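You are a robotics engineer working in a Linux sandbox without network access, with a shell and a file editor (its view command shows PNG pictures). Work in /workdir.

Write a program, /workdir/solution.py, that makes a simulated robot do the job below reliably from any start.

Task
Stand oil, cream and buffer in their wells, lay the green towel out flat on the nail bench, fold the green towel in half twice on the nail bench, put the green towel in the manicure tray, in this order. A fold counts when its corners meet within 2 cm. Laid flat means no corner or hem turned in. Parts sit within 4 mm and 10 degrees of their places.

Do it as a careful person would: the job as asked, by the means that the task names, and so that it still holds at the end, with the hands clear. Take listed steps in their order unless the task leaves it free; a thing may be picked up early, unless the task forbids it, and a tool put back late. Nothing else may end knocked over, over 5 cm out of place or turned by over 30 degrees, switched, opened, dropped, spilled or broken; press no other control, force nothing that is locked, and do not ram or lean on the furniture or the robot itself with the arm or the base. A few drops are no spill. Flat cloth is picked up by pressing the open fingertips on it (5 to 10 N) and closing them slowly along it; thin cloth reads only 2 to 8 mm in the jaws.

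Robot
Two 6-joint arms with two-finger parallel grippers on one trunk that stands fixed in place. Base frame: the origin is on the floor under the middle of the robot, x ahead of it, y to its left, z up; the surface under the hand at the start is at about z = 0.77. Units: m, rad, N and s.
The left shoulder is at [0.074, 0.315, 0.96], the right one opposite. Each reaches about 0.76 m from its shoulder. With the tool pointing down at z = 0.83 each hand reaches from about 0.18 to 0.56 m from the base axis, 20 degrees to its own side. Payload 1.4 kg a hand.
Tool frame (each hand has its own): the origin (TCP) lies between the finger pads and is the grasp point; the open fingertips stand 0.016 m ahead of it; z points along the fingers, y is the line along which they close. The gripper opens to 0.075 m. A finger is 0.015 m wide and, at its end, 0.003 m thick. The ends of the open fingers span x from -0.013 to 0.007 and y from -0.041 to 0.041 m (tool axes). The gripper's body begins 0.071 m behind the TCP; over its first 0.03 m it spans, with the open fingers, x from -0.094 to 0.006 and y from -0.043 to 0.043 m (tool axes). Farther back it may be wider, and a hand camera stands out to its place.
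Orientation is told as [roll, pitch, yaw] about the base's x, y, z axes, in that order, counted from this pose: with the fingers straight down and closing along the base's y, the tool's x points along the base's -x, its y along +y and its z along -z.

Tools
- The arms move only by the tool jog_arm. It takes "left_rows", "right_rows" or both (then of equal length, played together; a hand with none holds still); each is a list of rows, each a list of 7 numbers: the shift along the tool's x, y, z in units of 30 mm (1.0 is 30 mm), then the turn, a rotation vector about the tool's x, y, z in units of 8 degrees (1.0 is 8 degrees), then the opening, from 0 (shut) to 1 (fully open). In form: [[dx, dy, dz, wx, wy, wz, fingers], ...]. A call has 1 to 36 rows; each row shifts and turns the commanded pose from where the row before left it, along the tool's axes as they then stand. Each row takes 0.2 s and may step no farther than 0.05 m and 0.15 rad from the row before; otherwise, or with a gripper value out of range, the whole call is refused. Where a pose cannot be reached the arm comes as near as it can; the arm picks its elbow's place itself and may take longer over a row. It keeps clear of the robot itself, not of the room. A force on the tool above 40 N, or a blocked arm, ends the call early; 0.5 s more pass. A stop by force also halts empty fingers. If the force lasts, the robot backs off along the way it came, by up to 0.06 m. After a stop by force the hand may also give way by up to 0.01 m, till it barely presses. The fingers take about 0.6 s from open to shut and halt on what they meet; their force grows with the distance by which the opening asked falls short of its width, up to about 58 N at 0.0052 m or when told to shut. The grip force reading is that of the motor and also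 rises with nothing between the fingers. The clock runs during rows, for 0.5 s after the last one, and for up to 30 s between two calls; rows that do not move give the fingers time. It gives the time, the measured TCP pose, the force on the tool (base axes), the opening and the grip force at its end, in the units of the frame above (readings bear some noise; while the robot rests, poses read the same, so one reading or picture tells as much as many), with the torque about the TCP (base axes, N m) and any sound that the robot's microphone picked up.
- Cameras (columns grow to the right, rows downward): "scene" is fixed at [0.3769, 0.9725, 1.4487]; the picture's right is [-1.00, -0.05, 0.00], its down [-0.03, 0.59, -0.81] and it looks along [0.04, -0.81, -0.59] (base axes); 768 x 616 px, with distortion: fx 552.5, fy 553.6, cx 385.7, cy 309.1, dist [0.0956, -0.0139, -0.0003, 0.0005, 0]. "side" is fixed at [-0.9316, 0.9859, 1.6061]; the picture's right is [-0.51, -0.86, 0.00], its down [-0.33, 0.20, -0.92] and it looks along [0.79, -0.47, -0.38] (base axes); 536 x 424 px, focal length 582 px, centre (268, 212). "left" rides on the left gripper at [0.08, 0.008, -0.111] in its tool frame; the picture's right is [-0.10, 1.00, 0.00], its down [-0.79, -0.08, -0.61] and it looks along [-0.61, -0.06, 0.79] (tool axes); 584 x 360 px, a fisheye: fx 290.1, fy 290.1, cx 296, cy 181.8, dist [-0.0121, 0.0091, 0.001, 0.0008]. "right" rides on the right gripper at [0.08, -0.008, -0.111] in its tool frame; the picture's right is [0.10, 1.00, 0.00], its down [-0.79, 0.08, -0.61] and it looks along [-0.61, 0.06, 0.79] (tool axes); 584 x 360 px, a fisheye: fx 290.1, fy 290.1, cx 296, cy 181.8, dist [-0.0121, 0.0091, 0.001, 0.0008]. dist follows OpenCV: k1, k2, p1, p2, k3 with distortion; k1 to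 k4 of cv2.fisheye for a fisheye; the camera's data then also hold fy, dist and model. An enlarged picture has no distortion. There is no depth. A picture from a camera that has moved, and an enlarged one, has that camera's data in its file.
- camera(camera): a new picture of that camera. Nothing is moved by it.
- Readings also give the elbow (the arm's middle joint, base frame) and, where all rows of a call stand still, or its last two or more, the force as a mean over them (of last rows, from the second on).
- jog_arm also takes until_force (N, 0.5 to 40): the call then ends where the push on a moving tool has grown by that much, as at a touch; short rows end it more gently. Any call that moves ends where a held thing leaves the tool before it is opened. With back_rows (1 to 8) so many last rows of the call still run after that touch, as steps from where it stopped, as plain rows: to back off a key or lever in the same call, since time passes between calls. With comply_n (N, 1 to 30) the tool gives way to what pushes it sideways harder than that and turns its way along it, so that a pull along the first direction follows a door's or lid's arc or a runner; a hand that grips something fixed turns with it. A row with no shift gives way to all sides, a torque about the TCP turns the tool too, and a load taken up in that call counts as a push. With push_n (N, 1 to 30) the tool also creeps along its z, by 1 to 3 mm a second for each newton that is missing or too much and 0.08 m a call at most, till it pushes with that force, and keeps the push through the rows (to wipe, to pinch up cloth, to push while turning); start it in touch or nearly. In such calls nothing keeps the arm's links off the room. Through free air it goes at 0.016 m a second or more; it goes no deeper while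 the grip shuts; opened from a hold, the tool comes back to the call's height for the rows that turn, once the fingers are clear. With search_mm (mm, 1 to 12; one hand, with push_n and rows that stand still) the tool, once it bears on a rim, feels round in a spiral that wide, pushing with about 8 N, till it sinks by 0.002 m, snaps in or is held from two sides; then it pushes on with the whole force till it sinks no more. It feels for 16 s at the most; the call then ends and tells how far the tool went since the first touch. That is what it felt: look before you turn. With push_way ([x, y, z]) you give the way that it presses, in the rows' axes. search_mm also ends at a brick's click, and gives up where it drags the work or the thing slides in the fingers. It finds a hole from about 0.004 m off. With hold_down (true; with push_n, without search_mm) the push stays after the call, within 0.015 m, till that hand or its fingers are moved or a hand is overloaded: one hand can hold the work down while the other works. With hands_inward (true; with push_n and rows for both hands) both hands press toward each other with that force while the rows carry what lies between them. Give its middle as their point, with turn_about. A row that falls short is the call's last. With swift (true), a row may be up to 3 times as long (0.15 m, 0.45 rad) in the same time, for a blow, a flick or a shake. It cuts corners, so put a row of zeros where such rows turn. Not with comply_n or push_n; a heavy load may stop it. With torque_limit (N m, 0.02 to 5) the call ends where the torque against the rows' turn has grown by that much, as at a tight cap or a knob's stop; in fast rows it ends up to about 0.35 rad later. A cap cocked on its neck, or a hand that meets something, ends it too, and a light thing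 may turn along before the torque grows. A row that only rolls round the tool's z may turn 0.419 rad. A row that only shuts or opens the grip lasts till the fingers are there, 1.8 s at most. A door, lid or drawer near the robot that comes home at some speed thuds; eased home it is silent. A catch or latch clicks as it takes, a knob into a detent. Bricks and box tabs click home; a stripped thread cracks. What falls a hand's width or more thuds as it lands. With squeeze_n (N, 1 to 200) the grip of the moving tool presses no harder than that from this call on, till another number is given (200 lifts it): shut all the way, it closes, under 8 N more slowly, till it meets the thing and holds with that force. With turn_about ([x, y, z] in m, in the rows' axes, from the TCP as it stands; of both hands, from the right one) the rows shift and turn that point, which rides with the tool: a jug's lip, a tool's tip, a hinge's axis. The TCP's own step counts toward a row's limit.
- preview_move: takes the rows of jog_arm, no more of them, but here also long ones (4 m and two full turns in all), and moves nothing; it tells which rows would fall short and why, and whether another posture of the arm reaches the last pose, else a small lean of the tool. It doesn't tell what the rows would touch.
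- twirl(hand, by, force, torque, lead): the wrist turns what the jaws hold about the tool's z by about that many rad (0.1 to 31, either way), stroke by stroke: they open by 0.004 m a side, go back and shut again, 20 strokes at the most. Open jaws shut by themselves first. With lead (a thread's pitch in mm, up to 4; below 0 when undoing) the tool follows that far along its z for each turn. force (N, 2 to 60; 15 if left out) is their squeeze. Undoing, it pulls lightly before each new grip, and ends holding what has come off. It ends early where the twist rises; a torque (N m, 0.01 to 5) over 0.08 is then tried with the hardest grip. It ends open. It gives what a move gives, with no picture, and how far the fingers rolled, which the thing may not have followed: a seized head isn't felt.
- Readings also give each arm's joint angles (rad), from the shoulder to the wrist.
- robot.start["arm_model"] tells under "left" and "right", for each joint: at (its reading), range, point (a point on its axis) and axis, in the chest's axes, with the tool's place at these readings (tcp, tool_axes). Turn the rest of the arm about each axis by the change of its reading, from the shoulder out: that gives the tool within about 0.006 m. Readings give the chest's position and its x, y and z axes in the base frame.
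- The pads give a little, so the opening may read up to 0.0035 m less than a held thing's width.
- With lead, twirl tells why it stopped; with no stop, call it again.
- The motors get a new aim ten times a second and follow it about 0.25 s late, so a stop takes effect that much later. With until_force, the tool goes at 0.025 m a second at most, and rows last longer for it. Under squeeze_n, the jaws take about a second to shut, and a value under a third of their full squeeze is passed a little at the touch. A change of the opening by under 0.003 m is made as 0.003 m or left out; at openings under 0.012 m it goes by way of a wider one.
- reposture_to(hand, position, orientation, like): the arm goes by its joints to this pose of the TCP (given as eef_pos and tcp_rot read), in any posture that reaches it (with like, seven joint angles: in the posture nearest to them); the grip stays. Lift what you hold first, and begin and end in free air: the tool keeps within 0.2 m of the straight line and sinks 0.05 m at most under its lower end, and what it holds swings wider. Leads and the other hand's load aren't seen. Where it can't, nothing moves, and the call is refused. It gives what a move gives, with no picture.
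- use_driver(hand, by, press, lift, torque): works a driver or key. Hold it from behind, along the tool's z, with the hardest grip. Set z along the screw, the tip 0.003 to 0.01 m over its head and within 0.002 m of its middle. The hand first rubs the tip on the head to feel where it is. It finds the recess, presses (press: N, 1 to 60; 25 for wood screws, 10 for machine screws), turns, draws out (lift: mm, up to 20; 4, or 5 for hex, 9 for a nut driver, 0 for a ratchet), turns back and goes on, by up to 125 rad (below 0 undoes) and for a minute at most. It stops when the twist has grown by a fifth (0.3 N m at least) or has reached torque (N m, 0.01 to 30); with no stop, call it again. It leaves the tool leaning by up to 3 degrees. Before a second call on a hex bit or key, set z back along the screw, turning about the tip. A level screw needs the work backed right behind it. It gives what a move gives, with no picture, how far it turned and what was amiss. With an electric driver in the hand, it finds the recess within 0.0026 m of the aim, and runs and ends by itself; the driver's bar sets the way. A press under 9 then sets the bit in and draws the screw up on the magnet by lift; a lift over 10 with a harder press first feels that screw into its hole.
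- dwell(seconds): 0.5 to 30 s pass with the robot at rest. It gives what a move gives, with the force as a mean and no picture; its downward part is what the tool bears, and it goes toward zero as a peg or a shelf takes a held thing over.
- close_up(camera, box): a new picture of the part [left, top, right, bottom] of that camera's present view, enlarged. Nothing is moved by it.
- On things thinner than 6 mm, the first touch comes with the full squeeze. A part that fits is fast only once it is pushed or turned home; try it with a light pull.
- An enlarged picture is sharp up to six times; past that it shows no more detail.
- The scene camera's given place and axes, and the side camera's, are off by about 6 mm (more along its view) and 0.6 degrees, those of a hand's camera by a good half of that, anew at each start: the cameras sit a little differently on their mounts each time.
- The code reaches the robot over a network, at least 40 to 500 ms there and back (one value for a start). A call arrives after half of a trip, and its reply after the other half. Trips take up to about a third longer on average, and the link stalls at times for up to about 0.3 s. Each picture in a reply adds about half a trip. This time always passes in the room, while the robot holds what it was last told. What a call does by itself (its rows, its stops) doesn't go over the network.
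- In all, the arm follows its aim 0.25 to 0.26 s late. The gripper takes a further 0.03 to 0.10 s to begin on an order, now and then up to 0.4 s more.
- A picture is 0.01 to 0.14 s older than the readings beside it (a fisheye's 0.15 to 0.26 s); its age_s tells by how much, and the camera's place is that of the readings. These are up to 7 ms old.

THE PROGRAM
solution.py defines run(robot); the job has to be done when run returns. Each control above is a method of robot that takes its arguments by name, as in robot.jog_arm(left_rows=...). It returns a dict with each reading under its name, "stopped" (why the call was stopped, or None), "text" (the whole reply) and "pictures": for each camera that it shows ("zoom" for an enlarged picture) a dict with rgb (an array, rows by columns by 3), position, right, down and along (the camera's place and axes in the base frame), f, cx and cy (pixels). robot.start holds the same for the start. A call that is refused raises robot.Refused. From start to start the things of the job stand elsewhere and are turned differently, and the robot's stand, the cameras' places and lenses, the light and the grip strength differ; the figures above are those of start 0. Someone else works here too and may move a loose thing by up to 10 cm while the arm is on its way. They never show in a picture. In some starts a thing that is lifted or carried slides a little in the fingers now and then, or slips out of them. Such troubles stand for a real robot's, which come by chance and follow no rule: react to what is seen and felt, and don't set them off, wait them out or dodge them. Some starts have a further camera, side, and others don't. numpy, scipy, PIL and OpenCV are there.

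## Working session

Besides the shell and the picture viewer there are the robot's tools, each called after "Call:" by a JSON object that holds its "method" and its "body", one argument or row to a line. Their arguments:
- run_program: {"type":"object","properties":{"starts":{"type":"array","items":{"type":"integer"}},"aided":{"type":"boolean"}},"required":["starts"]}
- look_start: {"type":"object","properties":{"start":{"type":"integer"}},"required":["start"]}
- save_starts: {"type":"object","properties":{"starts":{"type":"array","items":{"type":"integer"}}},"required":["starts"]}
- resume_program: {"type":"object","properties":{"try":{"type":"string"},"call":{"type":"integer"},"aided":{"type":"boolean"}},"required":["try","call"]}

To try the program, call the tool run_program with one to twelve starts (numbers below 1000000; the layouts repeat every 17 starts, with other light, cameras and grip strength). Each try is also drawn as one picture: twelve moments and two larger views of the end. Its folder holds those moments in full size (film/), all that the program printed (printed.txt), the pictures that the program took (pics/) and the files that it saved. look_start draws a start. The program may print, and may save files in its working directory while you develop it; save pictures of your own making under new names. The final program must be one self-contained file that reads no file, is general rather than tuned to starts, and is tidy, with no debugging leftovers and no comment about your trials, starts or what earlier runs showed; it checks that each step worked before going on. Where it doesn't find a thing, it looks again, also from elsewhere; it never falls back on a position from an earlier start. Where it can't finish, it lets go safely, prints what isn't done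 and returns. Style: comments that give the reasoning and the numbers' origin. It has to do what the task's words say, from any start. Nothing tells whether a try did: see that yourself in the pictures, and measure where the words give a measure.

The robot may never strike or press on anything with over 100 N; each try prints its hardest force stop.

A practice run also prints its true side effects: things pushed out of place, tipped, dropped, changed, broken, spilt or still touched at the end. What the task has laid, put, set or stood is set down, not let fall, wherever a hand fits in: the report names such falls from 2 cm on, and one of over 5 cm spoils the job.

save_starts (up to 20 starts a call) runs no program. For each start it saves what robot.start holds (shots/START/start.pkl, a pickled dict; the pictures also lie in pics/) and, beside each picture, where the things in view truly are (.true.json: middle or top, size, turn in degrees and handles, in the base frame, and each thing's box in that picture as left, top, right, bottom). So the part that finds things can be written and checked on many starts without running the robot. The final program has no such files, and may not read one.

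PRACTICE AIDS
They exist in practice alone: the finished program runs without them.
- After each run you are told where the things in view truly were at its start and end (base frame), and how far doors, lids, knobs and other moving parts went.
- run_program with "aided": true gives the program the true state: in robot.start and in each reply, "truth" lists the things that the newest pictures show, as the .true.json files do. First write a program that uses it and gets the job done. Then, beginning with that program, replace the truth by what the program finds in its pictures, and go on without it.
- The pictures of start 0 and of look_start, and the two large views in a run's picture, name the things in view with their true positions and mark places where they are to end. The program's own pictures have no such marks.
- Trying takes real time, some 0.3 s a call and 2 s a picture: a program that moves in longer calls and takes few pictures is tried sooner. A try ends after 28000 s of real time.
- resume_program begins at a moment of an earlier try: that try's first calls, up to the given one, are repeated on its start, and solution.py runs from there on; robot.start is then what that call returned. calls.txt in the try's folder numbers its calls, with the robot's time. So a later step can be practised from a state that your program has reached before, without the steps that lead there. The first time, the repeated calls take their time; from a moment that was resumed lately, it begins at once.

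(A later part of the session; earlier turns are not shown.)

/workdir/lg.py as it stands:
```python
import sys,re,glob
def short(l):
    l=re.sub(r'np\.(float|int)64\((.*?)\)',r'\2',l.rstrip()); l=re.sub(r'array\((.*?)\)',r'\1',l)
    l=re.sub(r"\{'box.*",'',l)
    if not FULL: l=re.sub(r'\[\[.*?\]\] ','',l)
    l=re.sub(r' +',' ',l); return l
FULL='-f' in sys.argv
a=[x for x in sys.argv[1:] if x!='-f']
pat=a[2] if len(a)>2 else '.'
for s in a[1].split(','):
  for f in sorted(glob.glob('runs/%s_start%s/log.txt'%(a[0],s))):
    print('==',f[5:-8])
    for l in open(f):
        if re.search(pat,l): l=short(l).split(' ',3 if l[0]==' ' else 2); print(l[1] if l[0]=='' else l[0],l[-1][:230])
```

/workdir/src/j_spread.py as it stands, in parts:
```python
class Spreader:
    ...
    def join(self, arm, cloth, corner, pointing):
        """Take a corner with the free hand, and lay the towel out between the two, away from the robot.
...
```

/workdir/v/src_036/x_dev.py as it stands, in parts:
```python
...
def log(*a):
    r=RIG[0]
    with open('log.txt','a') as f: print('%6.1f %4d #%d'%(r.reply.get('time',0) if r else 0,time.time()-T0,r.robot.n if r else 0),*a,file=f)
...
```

```bash
cd /workdir; python3 lg.py 037 44 '.' -f | sed -n '/checkpoint stood/,$p' | head -32 | cut -c1-210; python3 lg.py 037 17,20,31,32 'hung|dragged|length' -f | cut -c1-200
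```

```text
271.1 #174 checkpoint stood
281.5 #180 inspect [[556, -275, 3], [405, -319, 3], [424, -304, 43], [616, -391, 55]] open 0.20 top 0.852
281.5 #180 near hem 98.4 area 0.24
292.1 #183 corner right [ 397.5 -319.5] true off 7.4 pinch off [40. 0.]
298.9 #187 press right [ 5.3 0.6 13.7] [-4.7 -1.3 17.5] lean 1 yaw -90 open 48
302.4 #188 shut right [21.9 1. 16.4] 14.6
304.1 #189 took [('right', 14.0)] [[564, -277, 3], [413, -321, 3], [464, -296, 75], [610, -399, 48]] open 0.20 top 0.845
313.7 #191 hung 0.14 11.4 [[481, 93, 263], [525, -29, 448], [445, 38, 461], [532, 97, 219]] open 0.11 top 1.309
318.6 #192 dragged [[461, -208, 4], [518, -484, 3], [481, -413, 64], [594, -162, 9]] open 0.31 top 0.835
326.0 #196 length 267.8 hem False
326.0 #196 LOST no corner trails within the left hand's reach
336.9 #205 inspect [[452, -231, 4], [548, -508, 3], [542, -471, 60], [594, -162, 9]] open 0.33 top 0.843
336.9 #205 near hem 281.3 area 0.39
346.2 #208 corner right [ 447.5 -235.5] true off 6.3 pinch off [ 29. -18.]
351.9 #211 press right [4.8 0.7 3.1] [-0.1 -0.7 7.4] lean 1 yaw 56 open 48
354.9 #212 shut right [17.3 -8.1 2.5] 3.4
357.0 #213 took [('right', 2.3)] [[485, -251, 7], [547, -508, 3], [546, -474, 45], [591, -160, 9]] open 0.32 top 0.820
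362.6 #214 hung 0.14 2.3 [[485, 86, 478], [493, 80, 100], [476, 34, 3], [490, 123, 240]] open 0.10 top 1.262
367.8 #215 dragged [[494, -423, 7], [399, -131, -52], [399, -53, -105], [578, -262, 3]] open 0.38 top 0.799
375.6 #219 length 316.4 hem False
375.6 #219 LOST no corner trails within the left hand's reach
392.6 #230 LOST the towel is not in sight
406.8 #238 LOST the towel is not in sight
420.7 #246 LOST the towel is not in sight
435.0 #254 LOST the towel is not in sight
448.9 #262 LOST the towel is not in sight
463.2 #270 LOST the towel is not in sight
477.8 #278 LOST the towel is not in sight
491.7 #286 LOST the towel is not in sight
506.0 #294 LOST the towel is not in sight
520.2 #302 LOST the towel is not in sight
534.3 #310 LOST the towel is not in sight
== 037_start17
209.5 #126 hung 0.14 8.0 [[410, 248, 272], [378, 235, 430], [441, 144, 323], [405, 195, 186]] open 0.13 top 1.297
214.9 #127 dragged [[413, -90, 11], [410, -233, 59], [303, -245, 33], [292, -56, 1]] open 0.32 top 0.829
222.1 #131 length 278.0 hem False
306.1 #175 hung 0.14 6.0 [[400, 185, 56], [395, 258, 364], [403, 200, 463], [391, 237, 143]] open 0.08 top 1.274
311.2 #176 dragged [[351, 108, 6], [412, -142, 24], [390, -313, 20], [512, 39, 31]] open 0.44 top 0.816
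318.3 #180 length 422.6 hem True
387.7 #215 hung 0.14 3.8 [[380, 156, 10], [417, 221, 248], [450, 203, 467], [510, 222, 118]] open 0.11 top 1.256
393.2 #216 dragged [[364, 114, 4], [436, -205, 3], [406, -324, 3], [421, 50, 13]] open 0.49 top 0.827
400.4 #220 length 438.5 hem False
466.0 #253 hung 0.14 4.0 [[381, 121, 281], [412, 187, 3], [495, 143, 92], [416, 199, 460]] open 0.13 top 1.263
471.2 #254 dragged [[577, -164, 3], [286, 103, -5], [435, -69, 3], [413, -305, 18]] open 0.56 top 0.812
478.5 #258 length 397.8 hem False
543.6 #292 hung 0.14 3.8 [[460, 148, 272], [381, 228, 29], [453, 135, 102], [453, 169, 436]] open 0.12 top 1.255
549.0 #293 dragged [[441, -211, 3], [373, 93, 3], [361, -69, 3], [436, -344, 3]] open 0.50 top 0.813
556.4 #297 length 410.4 hem False
== 037_start20
227.7 #143 hung 0.14 7.7 [[466, 8, 176], [431, 52, 363], [451, 31, 479], [496, -36, 160]] open 0.10 top 1.282
232.2 #144 dragged [[416, -216, 4], [382, -400, 21], [470, -468, 26], [433, -189, 4]] open 0.33 top 0.823
239.4 #148 length 286.4 hem False
273.6 #166 hung 0.14 4.3 [[479, -16, 302], [480, -27, 83], [484, 43, 149], [435, 56, 464]] open 0.14 top 1.286
278.3 #167 dragged [[513, -418, 3], [429, -64, 3], [474, -110, 9], [433, -435, 24]] open 0.50 top 0.825
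285.5 #171 length 405.0 hem True
357.7 #206 hung 0.14 7.8 [[411, -77, 307], [465, 48, 85], [441, 15, 144], [462, 22, 459]] open 0.14 top 1.275
362.6 #207 dragged [[345, -337, 6], [457, -84, 6], [378, -160, 4], [468, -455, 11]] open 0.47 top 0.844
370.1 #211 length 390.6 hem False
== 037_start31
196.5 #109 hung 0.14 2.8 [[399, 85, 157], [381, 41, 318], [488, 94, 311], [428, 103, 150]] open 0.13 top 1.252
201.2 #110 dragged [[345, -133, 3], [291, -323, 8], [404, -279, 5], [482, -112, 3]] open 0.50 top 0.824
208.8 #114 length 313.6 hem True
306.5 #157 hung 0.14 6.0 [[442, 63, 205], [417, 138, 371], [481, 35, 313], [490, 78, 169]] open 0.12 top 1.273
311.5 #158 dragged [[409, -205, 3], [301, -383, 5], [435, -322, 3], [475, -137, 8]] open 0.33 top 0.818
319.2 #162 length 288.4 hem False
358.4 #182 hung 0.14 5.0 [[409, 60, 309], [434, 81, 83], [478, 90, 144], [394, 105, 472]] open 0.14 top 1.279
363.9 #183 dragged [[361, -289, 3], [402, -53, 4], [509, -77, 6], [455, -366, 19]] open 0.50 top 0.819
371.3 #187 length 355.9 hem False
446.1 #223 hung 0.14 3.2 [[430, 92, 485], [396, 74, 118], [453, 67, 46], [467, 5, 315]] open 0.11 top 1.288
451.1 #224 dragged [[429, -414, 12], [386, -53, 3], [453, 39, 6], [471, -287, 3]] open 0.58 top 0.807
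458.6 #228 length 450.6 hem True
526.5 #261 hung 0.14 4.0 [[415, 42, 476], [371, 76, 138], [428, 59, 52], [466, 156, 295]] open 0.12 top 1.270
531.5 #262 dragged [[426, -433, 56], [351, -87, 3], [379, -35, 3], [487, -208, 18]] open 0.34 top 0.828
539.0 #266 length 376.9 hem True
== 037_start32
221.7 #106 hung 0.14 4.0 [[391, -3, 184], [351, -15, 346], [351, -12, 470], [432, 18, 182]] open 0.13 top 1.278
226.6 #107 dragged [[374, -174, 3], [262, -397, 6], [345, -470, 40], [443, -167, 3]] open 0.41 top 0.810
235.3 #111 length 316.0 hem True
343.4 #154 hung 0.14 4.7 [[352, -17, 495], [352, 16, 122], [429, 38, 38], [325, 58, 269]] open 0.11 top 1.268
348.6 #155 dragged [[354, -494, 59], [264, -191, 9], [510, -90, 18], [279, -309, 3]] open 0.53 top 0.829
357.4 #159 length 414.3 hem False
443.0 #194 hung 0.14 4.0 [[368, -38, 311], [452, 21, 42], [342, -27, 104], [388, 9, 475]] open 0.12 top 1.286
448.1 #195 dragged [[469, -292, 44], [431, -39, 3], [327, -183, 3], [367, -482, 8]] open 0.75 top 0.814
457.0 #199 length 441.4 hem False
```

```bash
cd /workdir; grep -E 'checkpoint' runs/037_start*/log.txt | cut -c1-70 | head -8; python3 - <<'E'
import re
L=[l.split() for l in open('runs/037_start17/calls.txt')]
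t=[(int(l[0]),float(l[1]),l[3]) for l in L if l and l[0].isdigit()]
marks={}
for l in open('runs/037_start17/log.txt'):
    m=re.match(r'\s*([\d.]+)\s+(\d+) #(\d+)\s+(\S+)',l)
    if m: marks.setdefault(int(m.group(3)),[]).append(m.group(4))
out=[]
for a,b in zip(t,t[1:]):
    if 156<=b[0]<=204 or 329<b[0]<=386: out.append('%s%.1f%s'%(b[2][0],b[1]-a[1],('['+','.join(dict.fromkeys(marks[b[0]]))+']') if b[0] in marks else ''))
print(' '.join(out))
E
```

```text
runs/037_start17/log.txt: 172.9  493 #111 checkpoint stood
runs/037_start17/log.txt: 660.7 3158 #350 checkpoint flat0
runs/037_start17/log.txt: 739.6 3577 #386 checkpoint packet
runs/037_start20/log.txt: 192.1  561 #127 checkpoint stood
runs/037_start20/log.txt: 488.5 2130 #264 checkpoint flat0
runs/037_start20/log.txt: 571.4 2543 #308 checkpoint flat1
runs/037_start20/log.txt: 646.6 2899 #344 checkpoint packet
runs/037_start31/log.txt: 162.4  478 #95 checkpoint stood
c0.3[inspect,near] j3.8 j5.9 c0.3[corner] j2.0 j1.1 j2.2 j1.2[press] j3.0[shut] j1.5[took] j1.7 c0.3[corner] j2.0 j1.3 j1.1 j2.2 j1.2[press] j3.0[shut] j1.6[took] j5.6[hung] j5.1[dragged] j5.4 c0.2 j1.5 c0.3[notch,hem?,length] j3.3 j2.5 c0.2[corner] j2.3 j1.2 j2.2[press] j2.9[shut] j1.4[took] j4.3[hangs] j4.9[laid] j2.0 j1.6 j3.0 c0.2 j1.6 c0.2[swap] j2.5 j1.5 j2.6 c0.3 c0.5 j1.5 c0.3 c0.4[inspect,near] j5.0 c0.3[hem] c0.6[hem] j1.7 j1.2 j1.2 j2.2 j1.2[press] j5.1[stopped:] j1.7[shut] j1.5[took,lays] j3.9[hangs] j4.6[down] j1.8 j1.7 j4.0 c0.3 c0.4 j1.5 c0.2 c0.4[inspect,flat?,checkpoint] j5.1 c0.3[true,free,centre] c0.7[true,free,centre] j1.8 j1.1 j1.2 j2.2 j1.2[press] j8.9[shut] j1.6[took] j4.2[hangs] j3.6[down] j2.0 j1.6 j4.0 c0.2 c0.4[folded] j5.7 j3.8 c0.3[start] j1.8 j1.1 j1.2 j2.2 j1.1[press] j3.0[shut] j1.4[took] j3.4[mid] c0.2[goal] j4.1[down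] j1.8[open] j2.0 j3.4 c0.2 j1.5 c0.3[folded,checkpoint]
```

```bash
cd /workdir; cat src/g_items.py; sed -n 1,77p src/a_head.py
```

```text
# ------------------------------------------------------------------------------------ oil, cream and buffer

def tint(view, colours):
    """An image that is above zero on these colours. Thresholds lie halfway to the tray's nearest other colour."""
    r, g, b = np.moveaxis(blurred(view.rgb, 0.8) + 8, -1, 0)
    images = {"pink": lambda: np.minimum((r - g) / (r + g) - 0.08, 1.5 * (b - g) / (b + g) + 0.02),
              "teal": lambda: 0.6 * (np.minimum(b, g) - r) / (np.minimum(b, g) + r) - 0.12,
              "amber": lambda: np.minimum((r - 1.55 * g) / (r + g + 60), (g - b) / (g + b) - 0.1),
              "white": lambda: np.minimum((b - r) / (b + r) + 0.14, 0.12 - abs(r - g) / (r + g))}
    image = np.max([images[colour]() for colour in colours.split()], 0)
    return np.where(view.hidden(surely=True), np.nan, 2 * np.clip(image, -0.3, 0.3)).astype(np.float32)


def prism(radius, low, high, sides=32):
    angles = (np.arange(sides) + 0.5) * 2 * np.pi / sides
    return np.array([at(radius * way(a), z) for a in angles for z in (low, high)])


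def outline(view, points):
    """Places 2 mm apart on the outline of a convex shape, and the way into the shape at each, in the picture."""
    uv = view.project(points)
    hull = cv2.convexHull(uv.astype(np.float32), returnPoints=False)[:, 0]
    places, inward = [], []
    for i, j in zip(hull, np.roll(hull, -1)):
        count = max(int(dist(points[i], points[j]) / 0.002), 1)
        places.extend(points[i] + ((np.arange(count) + 0.5) / count)[:, None] * (points[j] - points[i]))
        inward.extend([way(heading(uv[j] - uv[i]) + np.pi / 2)] * count)
    return np.array(places), np.array(inward)


class Item:
    """A thing that goes into a well. Its parts are convex shapes of known colours, measured in enlarged pictures."""

    def __init__(self, name, width, height, hold, parts, square=False):
        self.name, self.width, self.height, self.parts, self.square = name, width, height, parts, square
        self.hold = hold    # height of the TCP over the foot: the fingertips stay 5 mm or more above the well's rim
        self.foot, self.yaw = None, 0.0
        self.share = 0  #DEV

    def solid(self):
        if self.square:
            return Solid(self.foot, self.foot[2] + self.height, [self.width / 2] * 2, self.yaw)
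        return Solid(self.foot, self.foot[2] + self.height, radius=self.width / 2)

    def search(self, views, tray, bench):
        """The foot at which the parts cover most of their colours: in the tray, or on the bench round it."""
        xy = Plan((bench.edge, tray.p[1] - 0.26), (bench.edge + 0.32, tray.p[1] + 0.26), 0.004).xy.reshape(-1, 2)
        feet = np.c_[xy, tray.level(xy)][np.isfinite(tray.level(xy))]
        cover = 1.0
        for view, (colours, shape) in itertools.product(views, self.parts):
            # The colour has to fill the outline, and must end at it; a thing in front only weakens the first test.
            middle, image = shape.mean(0), np.clip(np.nan_to_num(tint(view, colours)) * 10, 0, 1)
            spokes = outline(view, tray.p + shape)[0][::3] - tray.p - middle
            core, inside, outside = (
                sample(image, view.project(feet[:, None] + middle + points)).mean(1)
                for points in (spokes / 2, spokes - 0.002 * unit(spokes), spokes + 0.004 * unit(spokes)))
            cover = cover * np.maximum(core / 2 + inside - 1.5 * outside, 0.05)
        return feet[np.argmax(cover)]

    def fit(self, views, foot, axes, loose=False, sunk=0.0):
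        """Move the shape till its outline fits the pictures. Returns its foot, its axes and the share that fits.

        It stays upright on its level unless it is loose, as in the fingers; so much of it may be sunk in a well.
        """
        pairs = [(k, view, tint(view, colours), np.maximum(shape, [-1, -1, sunk]))
                 for k, view in enumerate(views) for colours, shape in self.parts]
        # How far it may be off in shift and turn. Blur and shade also swell each outline a little, and shift it up,
        # down and in depth; sideways they act alike on both edges, so that direction is the one to trust.
        sizes = np.r_[0.01, 0.01, 0.004 * loose, [0.01 * loose] * 2, 0.3 * self.square,
                      [0.0007 * loose, 0.002 * loose] * len(views), [0.0002] * len(pairs)]
        x = np.zeros(len(sizes))
        placed = lambda x: (foot + (x * sizes)[:3], rot_vec((x * sizes)[3:6]) @ axes)
        for reach in (6, 4, 2, 1.2):    # mm
            p, R = placed(x)
            matches = []
            for k, view, image, shape in pairs:
                pixel = 1000 * dist(view.p, p) / view.f[0]
                places, inward = outline(view, p + shape @ R.T)
                edge, weight = match_edges(image, view.project(places), inward, max(reach / pixel, 2))
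                matches.append((k, view, (places - p) @ R, edge, inward * pixel, weight))
            weights, scale = np.concatenate([match[-1] for match in matches]), 0.25 * reach + 0.1

            def misses(x):
                (p, R), (shifts, swells) = placed(x), np.split((x * sizes)[6:], [2 * len(views)])
                return np.concatenate([
                    np.sum((view.project(p + shifts[2 * k] * UP + shifts[2 * k + 1] * unit(p - view.p) + own @ R.T) - edge)
                           * inward, 1) - 1000 * swell for (k, view, own, edge, inward, _), swell in zip(matches, swells)])

            robust = lambda r: np.sign(r) * scale * np.sqrt(np.log1p((r / scale) ** 2))
            x = least_squares(lambda x: np.r_[weights * robust(misses(x)), x], x, max_nfev=15).x
        self.swell = (x * sizes)[6:]  #DEV
        return placed(x) + (np.mean((weights > 0.3) & (abs(misses(x)) < 0.8)),)

    def cover(self, views, foot, axes, sunk):
        """The share of its least visible part that shows the part's colours, in the picture that shows it best."""
        shares = np.zeros((len(self.parts), len(views)))
        for (i, (colours, shape)), (k, view) in itertools.product(enumerate(self.parts), enumerate(views)):
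            mask = np.zeros(view.rgb.shape[:2], np.uint8)
            uv = view.project(foot + np.maximum(shape, [-1, -1, sunk]) @ axes.T)
            cv2.fillConvexPoly(mask, cv2.convexHull(uv.astype(np.int32)), 1)
            shares[i, k] = np.sum(tint(view, colours)[mask > 0] > 0) / max(mask.sum(), 1)
        return shares.max(1).min()

    def locate(self, views, tray, bench, near=None):
        """Find the item standing upright in some pictures, near a place or anywhere. Returns whether it was found."""
        guesses = [(near, 0.0)] if near is not None else [(tray.well(self.name), Tray.DEPTH), (None, 0.0)]
        yaws = self.yaw + np.radians([0, 30, 60] if self.square else [0])
        for guess, sunk in guesses:
            guess = self.search(views, tray, bench) if guess is None else guess
            # The item's colours cover half of its outline or more; those of an empty well a fifth at the most.
            if self.cover(views, guess, rot_z(self.yaw), sunk) < 0.25:
                continue
            fits = [self.fit(views, guess, rot_z(yaw), sunk=sunk) for yaw in yaws]
            foot, axes, share = max(fits, key=lambda fit: fit[2])
            self.share = share, self.cover(views, foot, axes, sunk)  #DEV
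            # A well leaves it less than a millimetre, so what fits farther off than the cameras err is not in it.
            placed = dist(foot, guess) < 0.006 and share > 0.15 if sunk else share > 0.24
            if placed and self.cover(views, foot, axes, sunk) > 0.35:
                self.foot, self.yaw = (guess if sunk else foot), heading(axes[:, 0])
                return True
        return False


def items():
    return [Item("oil", 0.030, 0.082, 0.038, [("amber", prism(0.015, 0.001, 0.047)),
                                              ("white", prism(0.0063, 0.066, 0.08, 12))]),
            Item("cream", 0.047, 0.046, 0.037, [("teal", prism(0.0228, 0.035, 0.0457)),
                                                ("white teal", prism(0.023, 0.0015, 0.0455))]),
            Item("buffer", 0.025, 0.090, 0.05, [("pink", prism(0.0172, 0.0003, 0.0897, 4))], square=True)]


class Stander:
    """Stands the items in their wells, with the left hand."""

    SPARE = 0.024   # how much wider than an item the fingers are opened

    def __init__(self, rig, tray, bench):
        self.rig, self.arm, self.tray, self.bench, self.items = rig, rig.left, tray, bench, items()

    def seated(self, item):
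        return dist(item.foot, self.tray.well(item.name)) < 0.004

    def survey(self):
        """Find the tray and the items. One may hide another, so the scene camera and the hand's work together."""
        missing = self.items
        for dy, yaw in ((0.0, 0.0), (-0.1, 0.7), (0.1, -0.5)):
            self.tray, view = track_tray(self.rig, self.tray)
            views = [view]
            try:
                self.rig.travel({self.arm: self.arm.view_of(self.tray.p[:2] + [-0.03, dy], yaw)}, rest=2)
                views.append(self.look(self.arm))
            except Lost:
                pass    # out of reach: the scene camera has to do alone
            missing = [item for item in missing if not item.locate(views, self.tray, self.bench)]
            log('survey', [(i.name, np.round(i.share, 2), off_item(i)) for i in self.items])
            if not missing:
                return
        raise Trouble("the %s is nowhere to be seen standing" % missing[0].name)

    def look(self, arm, at_points=None):
        """A picture whose camera is placed by the tray's edges in it, which is finer than the arm's readings."""
        view = self.rig.look(arm, at_points)
        fitted = copy.copy(view)
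        count = search_camera(fitted, self.tray, 0.02 if arm else 0.004, 0.004)[0]
        log('  look', arm and arm.name, count, mm(view.on_level(fitted.project(self.tray.p), Tray.TOP) - self.tray.p))
        return fitted if count >= 40 else view

    @staticmethod
    def pose(item, foot, yaw, lean, back=0.0):
        """The tool's pose on an item, or drawn back from it along a line from which the camera sees all of it."""
        return foot + item.hold * UP - back * aim(yaw, lean / 2)[:, 2], aim(yaw, lean)

    def plan(self, item):
        """The lean, the yaws for taking and setting, and the lift, that keep the hand clearest of the other items."""
        arm, well = self.arm, self.tray.well(item.name)
        others = [other.solid() for other in self.items if other is not item]
        options = []
        for lean in np.radians(np.arange(0, 56, 5)):
            ends = []
            for foot, faces in ((item.foot, item.yaw), (well, self.tray.yaw)):
                yaws = wrap(faces + np.arange(4) * np.pi / 2) if item.square else np.radians(np.arange(-70, 71, 10))
                found = []
                for yaw in yaws:
                    poses = [self.pose(item, foot, yaw, lean, back) for back in (0, 0.03, 0.09)]
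                    if min(arm.room(*pose) for pose in poses) > 0.02:
                        clear = min(clearance(hand_points(*pose, item.width + self.SPARE), others) for pose in poses)
                        # More than 18 mm of room gains nothing; then the straighter wrist wins.
                        found.append((min(clear, 0.018) - 0.004 * abs(wrap(yaw - arm.outward(foot))), yaw))
                ends.append(max(found, default=(-1.0, 0.0)))
            options.append((min(ends)[0] + 0.2 * max(ends)[0] - 0.006 * lean, lean, ends[0][1], ends[1][1]))
        score, lean, take, put = max(options)
        if score < 0:
            raise Lost("the hand has no room round the %s" % item.name)
        # Carried low, a thing that slips has not far to fall; 2 cm over the rims it clears them even if it slides.
        for lift in Tray.DEPTH + np.array([0.02, 0.035, 0.05, 0.07, 0.09]):
            stops = [(item.foot + t * (well - item.foot) + lift * UP, take + t * (put - take)) for t in np.linspace(0, 1, 12)]
            points = [np.vstack([hand_points(*self.pose(item, foot, yaw, lean), item.width), foot + prism(0.6 * item.width, 0, 0)])
                      for foot, yaw in stops[1:-1]]
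            if clearance(np.vstack(points), others) > 0.01:
                break
        log('plan', item.name, 'score', mm(score), np.round(np.degrees([lean, take, put])), 'lift', mm(lift))
        return lean, take, put, lift

    def hold_at(self, foot, axes):
        """Note where the item in the fingers is, in the tool's axes."""
        p, R = self.arm.pose()
        self.held = R.T @ (foot - p), R.T @ axes

    def held_place(self):
        p, R = self.arm.pose()
        return p + R @ self.held[0], R @ self.held[1]

    def holding(self, foot, yaw):
        """The tool's pose that brings the held item upright to this place."""
        R = rot_z(yaw) @ self.held[1].T
        return foot - R @ self.held[0], R

    def stand(self, item):
        """One attempt at bringing an item from where it stands into its well."""
        rig, arm = self.rig, self.arm
        lean, take, put, lift = self.plan(item)
        foot, well = item.foot, self.tray.well(item.name)
        pose = lambda back=0.0: {arm: self.pose(item, foot, take, lean, back)}
        arm.grip = min((item.width + self.SPARE) / 0.075, 1.0)
        rig.travel(pose(0.09), rest=2)
        # Someone may have moved it while the arm was on its way.
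        if not any(item.locate([rig.look(*eye)], self.tray, self.bench, foot) and dist(item.foot, foot) < 0.006
                   for eye in ((arm,), (None, self.tray.box(0.07, 0.1)))):
            raise Lost("the %s is not where it was" % item.name)
        log(' again', np.round(item.share, 2), mm(item.foot - foot), off_item(item))
        rig.move(pose(0.02), speed=0.12)
        rig.settle(pose(), 0.002)
        rig.fingers({arm: 0.0}, squeeze_n=40)
        try:
            # The fingers centre the item between them; across them it stays where it stood.
            p, R = arm.pose()
            self.hold_at(foot + R[:, 1] * np.dot(p - item.hold * UP - foot, R[:, 1]), rot_z(take))
            self.taken = self.held[1]
            self.check(item)
            stopped = any(rig.move({arm: self.holding(place + lift * UP, yaw)}, speed=0.1)
                          for place, yaw in ((foot, take), (well, put)))
            self.check(item)
            if stopped or not self.insert(item, put):
                # On the rim it would topple, so it goes back to where it stood.
                rig.move({arm: [self.holding(at(self.held_place()[0], well[2] + lift), put),
                                self.holding(foot + lift * UP, take), self.holding(foot, take)]}, speed=0.1)
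        finally:
            rig.fingers({arm: min((item.width + self.SPARE) / 0.075, 1.0)}, rows=3, squeeze_n=200)
            p, R = arm.pose()
            rig.move({arm: (p - 0.09 * aim(arm.yaw(), lean / 2)[:, 2], R)}, speed=0.1)

    def check(self, item):
        if abs(self.arm.gap - item.width) > 0.006:
            raise Lost("the %s is not in the fingers" % item.name)

    def sight(self, item):
        """See where the held item is: the hand's camera fixes it across the fingers, the scene camera along them."""
        views = [self.look(self.arm), self.look(None, self.tray.box(0.01, 0.08))]
        foot, axes, share = None, None, 0.0
        for slide in (0, 0.008, 0.016, 0.024):  # if it does not fit well, it may have slid down between the fingers
            fit = item.fit(views, self.held_place()[0] - slide * UP, self.arm.pose()[1] @ self.taken, loose=True)
            if foot is None or fit[2] > share + 0.05:
                foot, axes, share = fit
            if share > (0.45 if item.square else 0.28):
                break
        log(' sight', round(share, 2), slide, 'moved', mm(foot - self.held_place()[0]), np.round(np.degrees(vec_of(axes @ self.held_place()[1].T)), 1), 'at', mm(foot - self.tray.well(item.name)), 'true', true_foot(item) is not None and mm(true_foot(item) - foot), keep_sight(item, views, *self.held_place(), self.tray))
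        if share > 0.15:
            self.hold_at(foot, axes)

    def line_up(self, goal):
        """Bring the held foot just above a place, on the arc by which the shoulder alone would lower it there."""
        arm = self.arm
        for _ in range(14):
            foot, J = self.held_place()[0], arm.chain.jacobian(arm.q + arm.offset)[:, :3]
            levers = J[:3] + np.cross(J[3:].T, foot - arm.pose()[0]).T
            steps = np.linalg.solve(levers, goal - foot)
            # Turret and elbow set where the arc meets the rim's level; the shoulder only keeps 4 mm above it.
            across = np.linalg.norm(levers - np.outer(levers[:, 1], levers[2] / levers[2, 1]), axis=0)
            steps[1] += 0.004 / levers[2, 1]
            far = abs(steps) * [across[0], abs(levers[2, 1]), across[2]] > [0.0003, 0.002, 0.0004]
            if not far.any():
                break
            self.rig.inch(arm, np.r_[far * (0.5 * steps + 0.15 * arm.PLAY[:3] * np.sign(steps)), 0, 0, 0])
        log('  lined', _, mm(steps * [across[0], abs(levers[2, 1]), across[2]]))

    def insert(self, item, yaw):
        """Lower the held item into its well, which leaves it less than a millimetre all round."""
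        rig, arm, well = self.rig, self.arm, self.tray.well(item.name)
        depth = lambda: Tray.TOP - self.held_place()[0][2]
        # Should it land on the rim, it is lifted and tried a millimetre aside. Sliding would drag the tray along.
        for attempt, aside in enumerate([(0, 0), (0, 0), (1, 0), (-1, 0), (0, 0), (0, 1), (0, -1), (2, 0), (-2, 0)]):
            if attempt in (0, 1, 4):
                self.sight(item)
            if attempt == 0 or np.linalg.norm(vec_of(self.held_place()[1] @ rot_z(-yaw))) > 0.035:
                rig.settle({arm: self.holding(well + (Tray.DEPTH + 0.006) * UP, yaw)}, 0.0012, 3)
            self.line_up(well + at(0.001 * np.array(aside), Tray.DEPTH - 0.0005))
            stalls = 0
            while depth() < 0.004 and stalls < 2:
                before = depth()
                rig.inch(arm, np.array([0, 0.011, 0, 0, 0, 0]))
                self.check(item)
                stalls += (1 if before > -0.002 else 0.5) * (depth() < before + 0.001)
            log(' probe', aside, mm(self.held_place()[0] - well), np.round(np.degrees(vec_of(self.held_place()[1] @ rot_z(-yaw))), 1), arm.force)
            p, R = arm.pose()
            if depth() > 0.004:
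                rig.move({arm: (p - (Tray.DEPTH - depth()) * UP, R)}, speed=0.03, free=False)
                log(' bottom', mm(self.held_place()[0] - well), arm.force)
                if depth() > 0.008:
                    return True
            rig.move({arm: (at(p, p[2] + depth() + 0.006), R)}, speed=0.05)
        return False

    def run(self):
        self.survey()
        for item in self.items:
            for _ in range(5):
                if self.seated(item):
                    break
                try:
                    self.stand(item)
                except Lost as lost:
                    log('lost:', lost)
                self.survey()
            if not self.seated(item):
                raise Trouble("the %s does not stand in its well" % item.name)
"""Stand oil, cream and buffer in their wells; lay the green towel flat, fold it twice, put it in the tray."""
import copy
import itertools

import cv2
import numpy as np
from scipy import ndimage
from scipy.optimize import least_squares
from scipy.spatial.transform import Rotation

BENCH_Z = 0.77      # the task's height of the bench; the calibration makes it exact
UP = np.array([0.0, 0.0, 1.0])
DOWN = np.diag([-1.0, 1.0, -1.0])   # the tool's axes at roll = pitch = yaw = 0
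TIP = np.array([0.0, 0.0, 0.016])   # the fingertips, in the tool's axes
HANDS = ("left", "right")


class Trouble(Exception):
    """A step cannot be completed."""


class Lost(Trouble):
    """A thing is not where it should be, or no longer in the fingers: the step has to start afresh."""


def unit(v):
    v = np.asarray(v, float)
    return v / (np.linalg.norm(v, axis=-1, keepdims=True) + 1e-12)


def wrap(angle, period=2 * np.pi):
    return (angle + period / 2) % period - period / 2


def rot_x(a):
    c, s = np.cos(a), np.sin(a)
    return np.array([[1, 0, 0], [0, c, -s], [0, s, c]])


def rot_y(a):
    c, s = np.cos(a), np.sin(a)
    return np.array([[c, 0, s], [0, 1, 0], [-s, 0, c]])


def rot_z(a):
    c, s = np.cos(a), np.sin(a)
    return np.array([[c, -s, 0], [s, c, 0], [0, 0, 1]])


def rot_vec(w):
    return Rotation.from_rotvec(w).as_matrix()


def vec_of(R):
    return Rotation.from_matrix(R).as_rotvec()


def aim(yaw=0.0, lean=0.0, roll=0.0):
    """Tool axes: rolled about the fingers' own line, leant away from the camera's side, then yawed."""
    return rot_z(yaw) @ rot_y(-lean) @ rot_z(roll) @ DOWN


def at(xy, z):
    return np.array([xy[0], xy[1], z], float)


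def heading(v):
    return np.arctan2(v[1], v[0])


def way(angle):
    return np.array([np.cos(angle), np.sin(angle)])


def dist(a, b):
    return float(np.linalg.norm(np.asarray(a, float) - np.asarray(b, float)))
```

```bash
cd /workdir; python3 lg.py 037 17,31,32,20 'corner|took|length|laid|swap|inspect|near hem|hem\?|notch' -f | awk '/^==/{p=0;print;next} /inspect/{p=1} /lays|flat\?/{p=0} p' | sed -E 's/ top [0-9.]+//; s/pinch off.*//; s/, /,/g; s/#[0-9]+ //' | cut -c1-150 | awk '!/took/ || NR>0' | sed -E 's/(took \[[^]]*\]).*/\1/' | head -175
```

```text
== 037_start17
184.3 inspect [[449,-152,3],[309,-204,3],[334,-319,3],[526,-266,72]] open 0.26
184.3 near hem 159.1 area 0.30
193.3 corner right [ 306. -211.5] true off 8.1 
203.5 took [('right',8.2)]
222.1 length 278.0 hem False
227.5 corner left [321. -51.] true off 29.7 
237.6 took [('left',4.8)]
246.5 laid out [[563,115,3],[598,11,49],[451,-118,4],[574,163,9]] open 0.27
254.8 swap right False
264.5 inspect [[566,116,3],[625,4,37],[452,-118,4],[569,200,3]] open 0.32
264.5 near hem 335.0 area 0.34
274.8 corner right [ 452. -126.] true off 8.2 
286.1 took [('right',0.0)]
287.8 corner right [ 456.4 -126.8] true off 6.9 
300.5 took [('right',7.4)]
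318.3 notch [ 483.2 -127.9] own 0.456 other 0.040
318.3 hem? [528. 36.3] 375.7 turn 0.03
318.3 length 422.6 hem True
324.4 corner left [536.5 39. ] true off 27.7 
334.6 took [('left',2.8)]
343.8 laid out [[339,187,3],[563,-56,3],[573,-86,23],[555,200,29]] open 0.58
352.2 swap left False
361.3 inspect [[333,182,3],[566,-57,3],[688,-102,3],[543,220,25]] open 0.68
361.3 near hem 217.4 area 0.69
369.8 corner right [ 679.5 -106.5] true off 9.7 
382.1 took [('right',3.8)]
400.4 length 438.5 hem False
407.1 corner left [369. 112.5] true off 5.5 
417.4 took [('left',3.2)]
425.8 laid out [[567,207,15],[427,-100,3],[595,-135,3],[358,135,3]] open 0.47
434.1 notch [423.4 9. ] own 0.042 other 0.240
434.1 swap left False
443.8 inspect [[584,246,9],[429,-98,3],[623,-146,3],[364,137,3]] open 0.51
443.8 near hem 245.0 area 0.52
451.9 corner right [363.5 136.5] true off 1.1 
461.8 took [('right',4.2)]
478.5 length 397.8 hem False
483.4 corner left [292.5 99. ] true off 8.1 
493.3 took [('left',4.2)]
502.0 laid out [[606,-92,3],[567,211,3],[337,149,3],[588,-101,22]] open 0.51
509.9 notch [477.1 -34.7] own 0.027 other 0.056
509.9 swap left False
519.2 inspect [[607,-92,3],[597,247,3],[338,148,3],[597,-154,3]] open 0.57
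519.2 near hem 174.8 area 0.59
526.8 corner right [ 594. -154.5] true off 3.4 
538.0 took [('right',3.8)]
556.4 length 410.4 hem False
563.4 corner left [376.5 91.5] true off 4.3 
572.2 took [('left',3.8)]
580.6 laid out [[392,-84,3],[571,199,3],[342,150,3],[559,-152,3]] open 0.53
588.6 notch [427.5 -8. ] own 0.192 other 0.026
588.6 hem? [347.5 145.3] 359.8 turn 0.29
588.6 swap left True
592.2 corner left [348.8 149.2] true off 5.4 
602.2 took [('left',4.0)]
611.0 laid out [[393,-164,3],[417,247,15],[572,192,10],[560,-151,8]] open 0.72
620.2 inspect [[395,-164,3],[418,247,15],[578,228,9],[559,-156,3]] open 0.74
620.2 near hem 404.3 area 0.79
642.5 took [('left',4.0),('right',4.0)]
660.7 inspect [[345,-163,3],[341,244,9],[613,248,3],[612,-168,5]] open 0.99
685.4 took [('left',3.6),('right',3.8)]
723.0 took [('right',8.0)]
== 037_start31
172.7 inspect [[414,-254,3],[264,-313,-11],[297,-304,54],[533,-359,34]] open 0.25
172.7 near hem 123.1 area 0.26
181.6 corner right [ 287. -286.5] true off 19.9 
190.7 took [('right',2.8)]
208.8 notch [ 342. -322.6] own 0.415 other 0.083
208.8 hem? [ 287.1 -172.9] 283.2 turn 0.08
208.8 length 313.6 hem True
214.0 corner left [ 296. -172.5] true off 62.6 
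225.8 took [('left',4.2)]
235.3 laid out [[502,92,17],[448,-161,3],[432,-214,3],[494,94,3]] open 0.36
244.3 hem? [494.6 85.7] 281.7 turn 0.34
244.3 swap left True
247.8 corner left [500.6 95.2] true off 3.0 
258.1 took [('left',6.4)]
266.9 laid out [[574,65,15],[418,-165,4],[407,-213,12],[568,59,9]] open 0.32
281.8 inspect [[583,85,22],[419,-165,3],[408,-213,10],[573,67,10]] open 0.33
281.8 near hem 329.2 area 0.35
291.0 corner right [ 587.6 -177. ] true off 169.3 
301.3 took [('right',6.2)]
319.2 length 288.4 hem False
319.2 LOST no corner trails within the left hand's reach
330.1 inspect [[409,-205,3],[297,-387,3],[435,-322,3],[475,-137,8]] open 0.34
330.1 near hem 288.9 area 0.36
338.7 corner right [ 515.3 -146.3] true off 41.3 
351.3 took [('right',5.4)]
371.3 length 355.9 hem False
378.5 corner left [447. -52.5] true off 45.4 
390.2 took [('left',4.0)]
398.7 laid out [[421,-210,3],[544,104,36],[366,30,3],[584,-135,34]] open 0.47
407.0 notch [ 451.5 -111. ] own 0.036 other 0.195
407.0 swap left False
416.6 inspect [[435,-214,3],[589,136,31],[368,22,3],[597,-140,35]] open 0.51
416.6 near hem 247.8 area 0.56
426.0 corner right [ 439.5 -217.5] true off 5.4 
438.6 took [('right',3.6)]
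458.6 hem? [300.7 -71.2] 367.1 turn 0.05
458.6 length 450.6 hem True
464.3 corner left [306.5 -58. ] true off 79.3 
473.3 took [('left',4.0)]
482.2 laid out [[600,-211,22],[506,123,18],[557,173,3],[410,-209,3]] open 0.50
490.5 swap left False
500.3 inspect [[607,-251,4],[506,122,17],[557,173,3],[410,-209,3]] open 0.52
500.3 near hem 407.8 area 0.57
509.4 corner right [ 647.3 -236.3] true off 42.7 
521.5 took [('right',4.0)]
539.0 notch [ 475.5 -211.8] own 0.233 other 0.061
539.0 hem? [465.3 -50.4] 369.6 turn 0.14
539.0 length 376.9 hem True
545.9 corner left [479.3 -48.8] true off 101.5 
556.3 took [('left',0.0)]
558.0 corner left [519.8 -62.3] true off 128.6 
568.9 took [('left',4.6)]
577.9 laid out [[548,-206,39],[434,113,8],[560,153,3],[400,-200,3]] open 0.49
586.5 notch [452.6 55.3] own 0.203 other 0.029
586.5 hem? [439.6 106.5] 345.3 turn 0.20
586.5 swap left True
590.3 corner left [440. 111.] true off 6.2 
600.0 took [('left',4.4)]
609.0 laid out [[550,-213,40],[571,99,8],[416,150,3],[411,-261,3]] open 0.69
619.5 inspect [[554,-236,15],[586,130,13],[417,150,3],[412,-261,3]] open 0.70
619.5 near hem 406.5 area 0.75
639.9 took [('left',4.6),('right',4.0)]
658.1 inspect [[617,-271,5],[617,144,3],[343,144,3],[343,-258,3]] open 0.98
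677.8 took [('left',4.2),('right',4.2)]
719.9 took [('right',7.6)]
== 037_start32
193.3 inspect [[372,-277,3],[219,-299,-16],[246,-305,54],[485,-417,22]] open 0.27
193.3 near hem 104.2 area 0.28
203.5 corner right [ 215. -303.] true off 5.4 
215.7 took [('right',4.4)]
235.3 hem? [ 510. -204.6] 309.7 turn 0.19
235.3 length 316.0 hem True
240.8 corner left [ 446.3 -171. ] true off 5.4 
253.6 took [('left',8.4)]
263.8 laid out [[427,22,3],[429,-201,6],[526,-231,47],[517,5,12]] open 0.40
273.7 hem? [420.2 15.3] 292.4 turn 0.35
273.7 swap left True
277.7 corner left [420.5 18. ] true off 3.5 
289.8 took [('left',3.4)]
300.1 laid out [[519,2,7],[413,-219,10],[517,-230,44],[322,-45,3]] open 0.47
315.2 inspect [[535,43,26],[409,-218,8],[512,-230,52],[324,-45,3]] open 0.50
315.2 near hem 253.5 area 0.53
326.1 corner right [564.8 42. ] true off 30.1 
337.6 took [('right',5.5)]
357.4 notch [ 290.8 -277.8] own 0.024 other 0.289
357.4 length 414.3 hem False
365.1 corner left [523.5 -96. ] true off 20.5 
376.8 took [('left',1.5)]
387.1 laid out [[530,-304,56],[313,-101,8],[496,58,53],[331,-260,13]] open 0.53
397.2 notch [ 369.8 -164.1] own 0.025 other 0.547
397.2 swap left False
408.3 inspect [[500,-340,68],[313,-100,9],[505,93,12],[324,-254,16]] open 0.58
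408.3 near hem 329.8 area 0.61
420.5 corner right [ 321.8 -252.8] true off 2.2 
434.8 took [('right',4.2)]
457.0 length 441.4 hem False
464.2 corner left [430.5 -42. ] true off 2.2 
474.5 took [('left',4.2)]
484.2 laid out [[556,-279,3],[535,58,12],[289,-20,3],[532,-300,9]] open 0.59
494.1 hem? [294.3 -20.8] 366.5 turn 0.33
494.1 swap left True
503.6 corner left [287. -19.5] true off 2.7 
513.6 took [('left',4.2)]
526.3 laid out [[371,-329,3],[337,81,10],[559,11,37],[531,-280,13]] open 0.72
536.5 inspect [[365,-328,3],[338,82,11],[606,79,3],[596,-316,3]] open 0.93
536.5 near hem 405.5 area 0.96
565.4 took [('left',4.4),('right',4.6)]
585.3 inspect [[317,-324,3],[288,83,7],[562,88,3],[569,-326,3]] open 0.95
585.3 near hem 405.6 area 0.99
607.1 took [('left',4.0),('right',4.4)]
614.9 laid out [[515,-328,11],[519,78,18],[329,83,3],[327,-332,6]] open 0.77
```

```bash
cd /workdir; cat sv.py; python3 lg.py 036 17,20,22,31,32,44 'length|swap|corner left' | cut -c1-90 | head -70
```

```text
import glob,pickle,numpy as np,cv2
from tools import *
import solution as S
def load(f):
    d=pickle.load(open(f,'rb')); v=S.View(d['pic']); v.p,v.R=d['p'],d['R']; v.hands=list(zip(d['poses'],d['gaps'])); v.d=d; return v
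def top(v,low=(0.22,-0.42),high=(0.75,0.35),step=0.0015):
    plan=S.Plan(low,high,step); return plan,plan.draw(v,np.where(v.hidden()[...,None],0,v.rgb).astype(np.uint8),0.773)
def cloth_im(c,low=(0.22,-0.5),high=(0.8,0.35)):
    "top view of a Cloth: nearest camera's colours, unseen blue, outline red; up = +x, left = +y"
    P=c.plan; im=np.zeros(P.shape+(3,),np.uint8); near=np.full(P.shape,np.inf)
    for v in c.views:
        ok=np.isfinite(P.draw(v,np.where(v.hidden(),np.float32('nan'),np.float32(0)),c.z,np.nan)); d=np.where(ok,np.linalg.norm(P.xy-v.p[:2],axis=-1),np.inf)
        im[d<near]=P.draw(v,v.rgb,c.z)[d<near]; near=np.minimum(near,d)
    im[c.unseen]=(0,0,90); ij=np.round((c.outline-P.low)/P.step).astype(int); im[ij[:,0],ij[:,1]]=(255,0,0)
    a=((np.array(low)-P.low)/P.step).astype(int); b=((np.array(high)-P.low)/P.step).astype(int)
    return im[a[0]:b[0],a[1]:b[1]][::-1,::-1].copy()
== 036_start17
220.4 #128 length 280.9 hem False
225.1 #131 corner left [368.3 -37.5] true off 15.5 pinch off [ 0. -32.] taken [ 4. -55.7]
293.9 #163 length 333.3 hem False
300.2 #166 corner left [325. 0.2] true off 22.9 pinch off [ 0. -31.] taken [ 8.2 -53.6]
327.9 #180 swap left True
331.4 #182 corner left [437. 144.] true off 6.7 pinch off [ 22. -24.] taken [ 35.7 -43.7]
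397.3 #212 length 444.4 hem False
403.0 #215 corner left [513.8 118.5] true off 2.8 pinch off [ -5. -32.] taken [-10.4 -55.4
430.3 #228 swap left False
477.3 #250 length 398.2 hem False
483.3 #253 corner left [305.3 102. ] true off 11.9 pinch off [ 13. -33.] taken [ 19.6 -56.
510.6 #266 swap left True
514.2 #268 corner left [337.5 141. ] true off 5.3 pinch off [ 26. -20.] taken [ 42.5 -37.5
549.4 #284 corner left [421.5 244.5] true off 3.1 pinch off [ 4. -29.] taken [ 2.7 -53. ]
582.5 #303 corner left [356.3 206.2] true off 4.5 pinch off [ 6. -36.] taken [ 4.2 -59.9]
615.4 #322 corner left [463.5 267. ] true off 1.2 pinch off [ 1. -32.] taken [ -2. -55.8]
647.8 #341 corner left [340.5 231. ] true off 5.8 pinch off [ 4. -31.] taken [ 3.4 -55. ]
682.0 #361 corner left [450.8 252.7] true off 3.1 pinch off [ 2. -31.] taken [ -0.7 -54.9]
750.5 #395 length 432.9 hem False
757.0 #398 corner left [432.8 112.5] true off 2.7 pinch off [ -2. -33.] taken [ -2.5 -57. 
783.6 #411 swap left True
787.3 #413 corner left [345.5 147. ] true off 7.3 pinch off [ 23. -24.] taken [ 38.8 -42. 
856.8 #445 length 397.2 hem True
862.7 #448 corner left [457.5 86.5] true off 9.0 pinch off [ 1. -33.] taken [ -0.7 -56.9]
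889.2 #461 swap left False
937.5 #484 length 411.4 hem False
942.3 #487 corner left [421.5 100.5] true off 4.8 pinch off [ -1. -34.] taken [ -0.5 -58. 
972.2 #502 swap left False
== 036_start20
== 036_start22
318.4 #212 length 349.7 hem True
323.4 #215 corner left [296. -48.] true off 67.6 pinch off [ 22. -26.] taken [ 30.8 -48.3]
346.6 #227 swap left False
416.4 #266 length 419.3 hem True
421.8 #269 corner left [502. -28.5] true off 4.5 pinch off [-15. -28.] taken [-21.7 -51. ]
445.6 #281 swap left False
456.8 #291 corner left [314.3 165.7] true off 4.6 pinch off [ 8. -31.] taken [ 9.9 -54.9]
484.9 #309 corner left [335.3 168.7] true off 4.5 pinch off [ 7. -31.] taken [ 8.5 -55. ]
515.0 #328 corner left [414.8 168.7] true off 4.0 pinch off [ 7. -31.] taken [ 8.7 -54.9]
545.6 #348 corner left [340.5 168. ] true off 5.3 pinch off [ 5. -31.] taken [ 5.3 -55. ]
576.0 #368 corner left [411.8 180.7] true off 2.6 pinch off [ 5. -33.] taken [ 4.8 -57. ]
637.0 #399 length 423.5 hem False
641.1 #402 corner left [441.8 49.5] true off 2.6 pinch off [ -2. -33.] taken [ -3.1 -57. ]
666.0 #415 swap left True
669.2 #417 corner left [342.5 76.5] true off 3.0 pinch off [ 26. -21.] taken [ 42.4 -38.6]
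697.9 #434 corner left [426.8 186.7] true off 2.6 pinch off [ 4. -33.] taken [ 4.1 -57. ]
727.1 #453 corner left [333.8 171.7] true off 5.7 pinch off [ 4. -31.] taken [ 3.1 -55. ]
767.0 #473 corner left [400.5 186. ] true off 3.3 pinch off [ 4. -32.] taken [ 3.2 -56. ]
794.9 #491 corner left [342.8 165.7] true off 4.6 pinch off [ 4. -33.] taken [ 3.2 -57. ]
825.5 #511 corner left [407.3 171.7] true off 3.4 pinch off [ 5. -31.] taken [ 5. -55.]
885.9 #542 length 407.6 hem False
892.4 #545 corner left [411. 31.5] true off 5.1 pinch off [ 0. -34.] taken [ 1.1 -58. ]
918.2 #559 swap left True
921.7 #561 corner left [337.5 60.7] true off 2.8 pinch off [ 27. -19.] taken [ 44.3 -35.6]
== 036_start31
202.4 #106 length 289.2 hem True
207.3 #109 corner left [ 297.5 -163.5] true off 61.1 pinch off [ 31. -16.] taken [ 27. -32
236.9 #123 swap left False
287.9 #146 length 421.4 hem False
294.7 #149 corner left [439.5 1.5] true off 8.2 pinch off [ -1. -33.] taken [ -1.7 -57. ]
322.7 #162 swap left True
326.6 #164 corner left [378. 15.7] true off 11.4 pinch off [ 25. -20.] taken [ 41. -37.9]
363.6 #181 corner left [426.8 138.7] true off 5.6 pinch off [ 3. -32.] taken [ 1.8 -56. ]
397.1 #200 corner left [338.3 128.2] true off 6.3 pinch off [ 7. -33.] taken [ 8.5 -57. ]
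433.6 #220 corner left [415.5 120. ] true off 6.2 pinch off [ 8. -30.] taken [ 10.8 -53.8]
467.1 #239 corner left [341.3 129.7] true off 7.0 pinch off [ 5. -33.] taken [ 4.8 -57. ]
500.0 #257 corner left [423.8 105.7] true off 4.5 pinch off [ 11. -31.] taken [ 15.4 -54.6
570.9 #290 length 408.6 hem False
577.0 #293 corner left [527.3 -0. ] true off 15.3 pinch off [ -5. -33.] taken [ -9.5 -56.6
```

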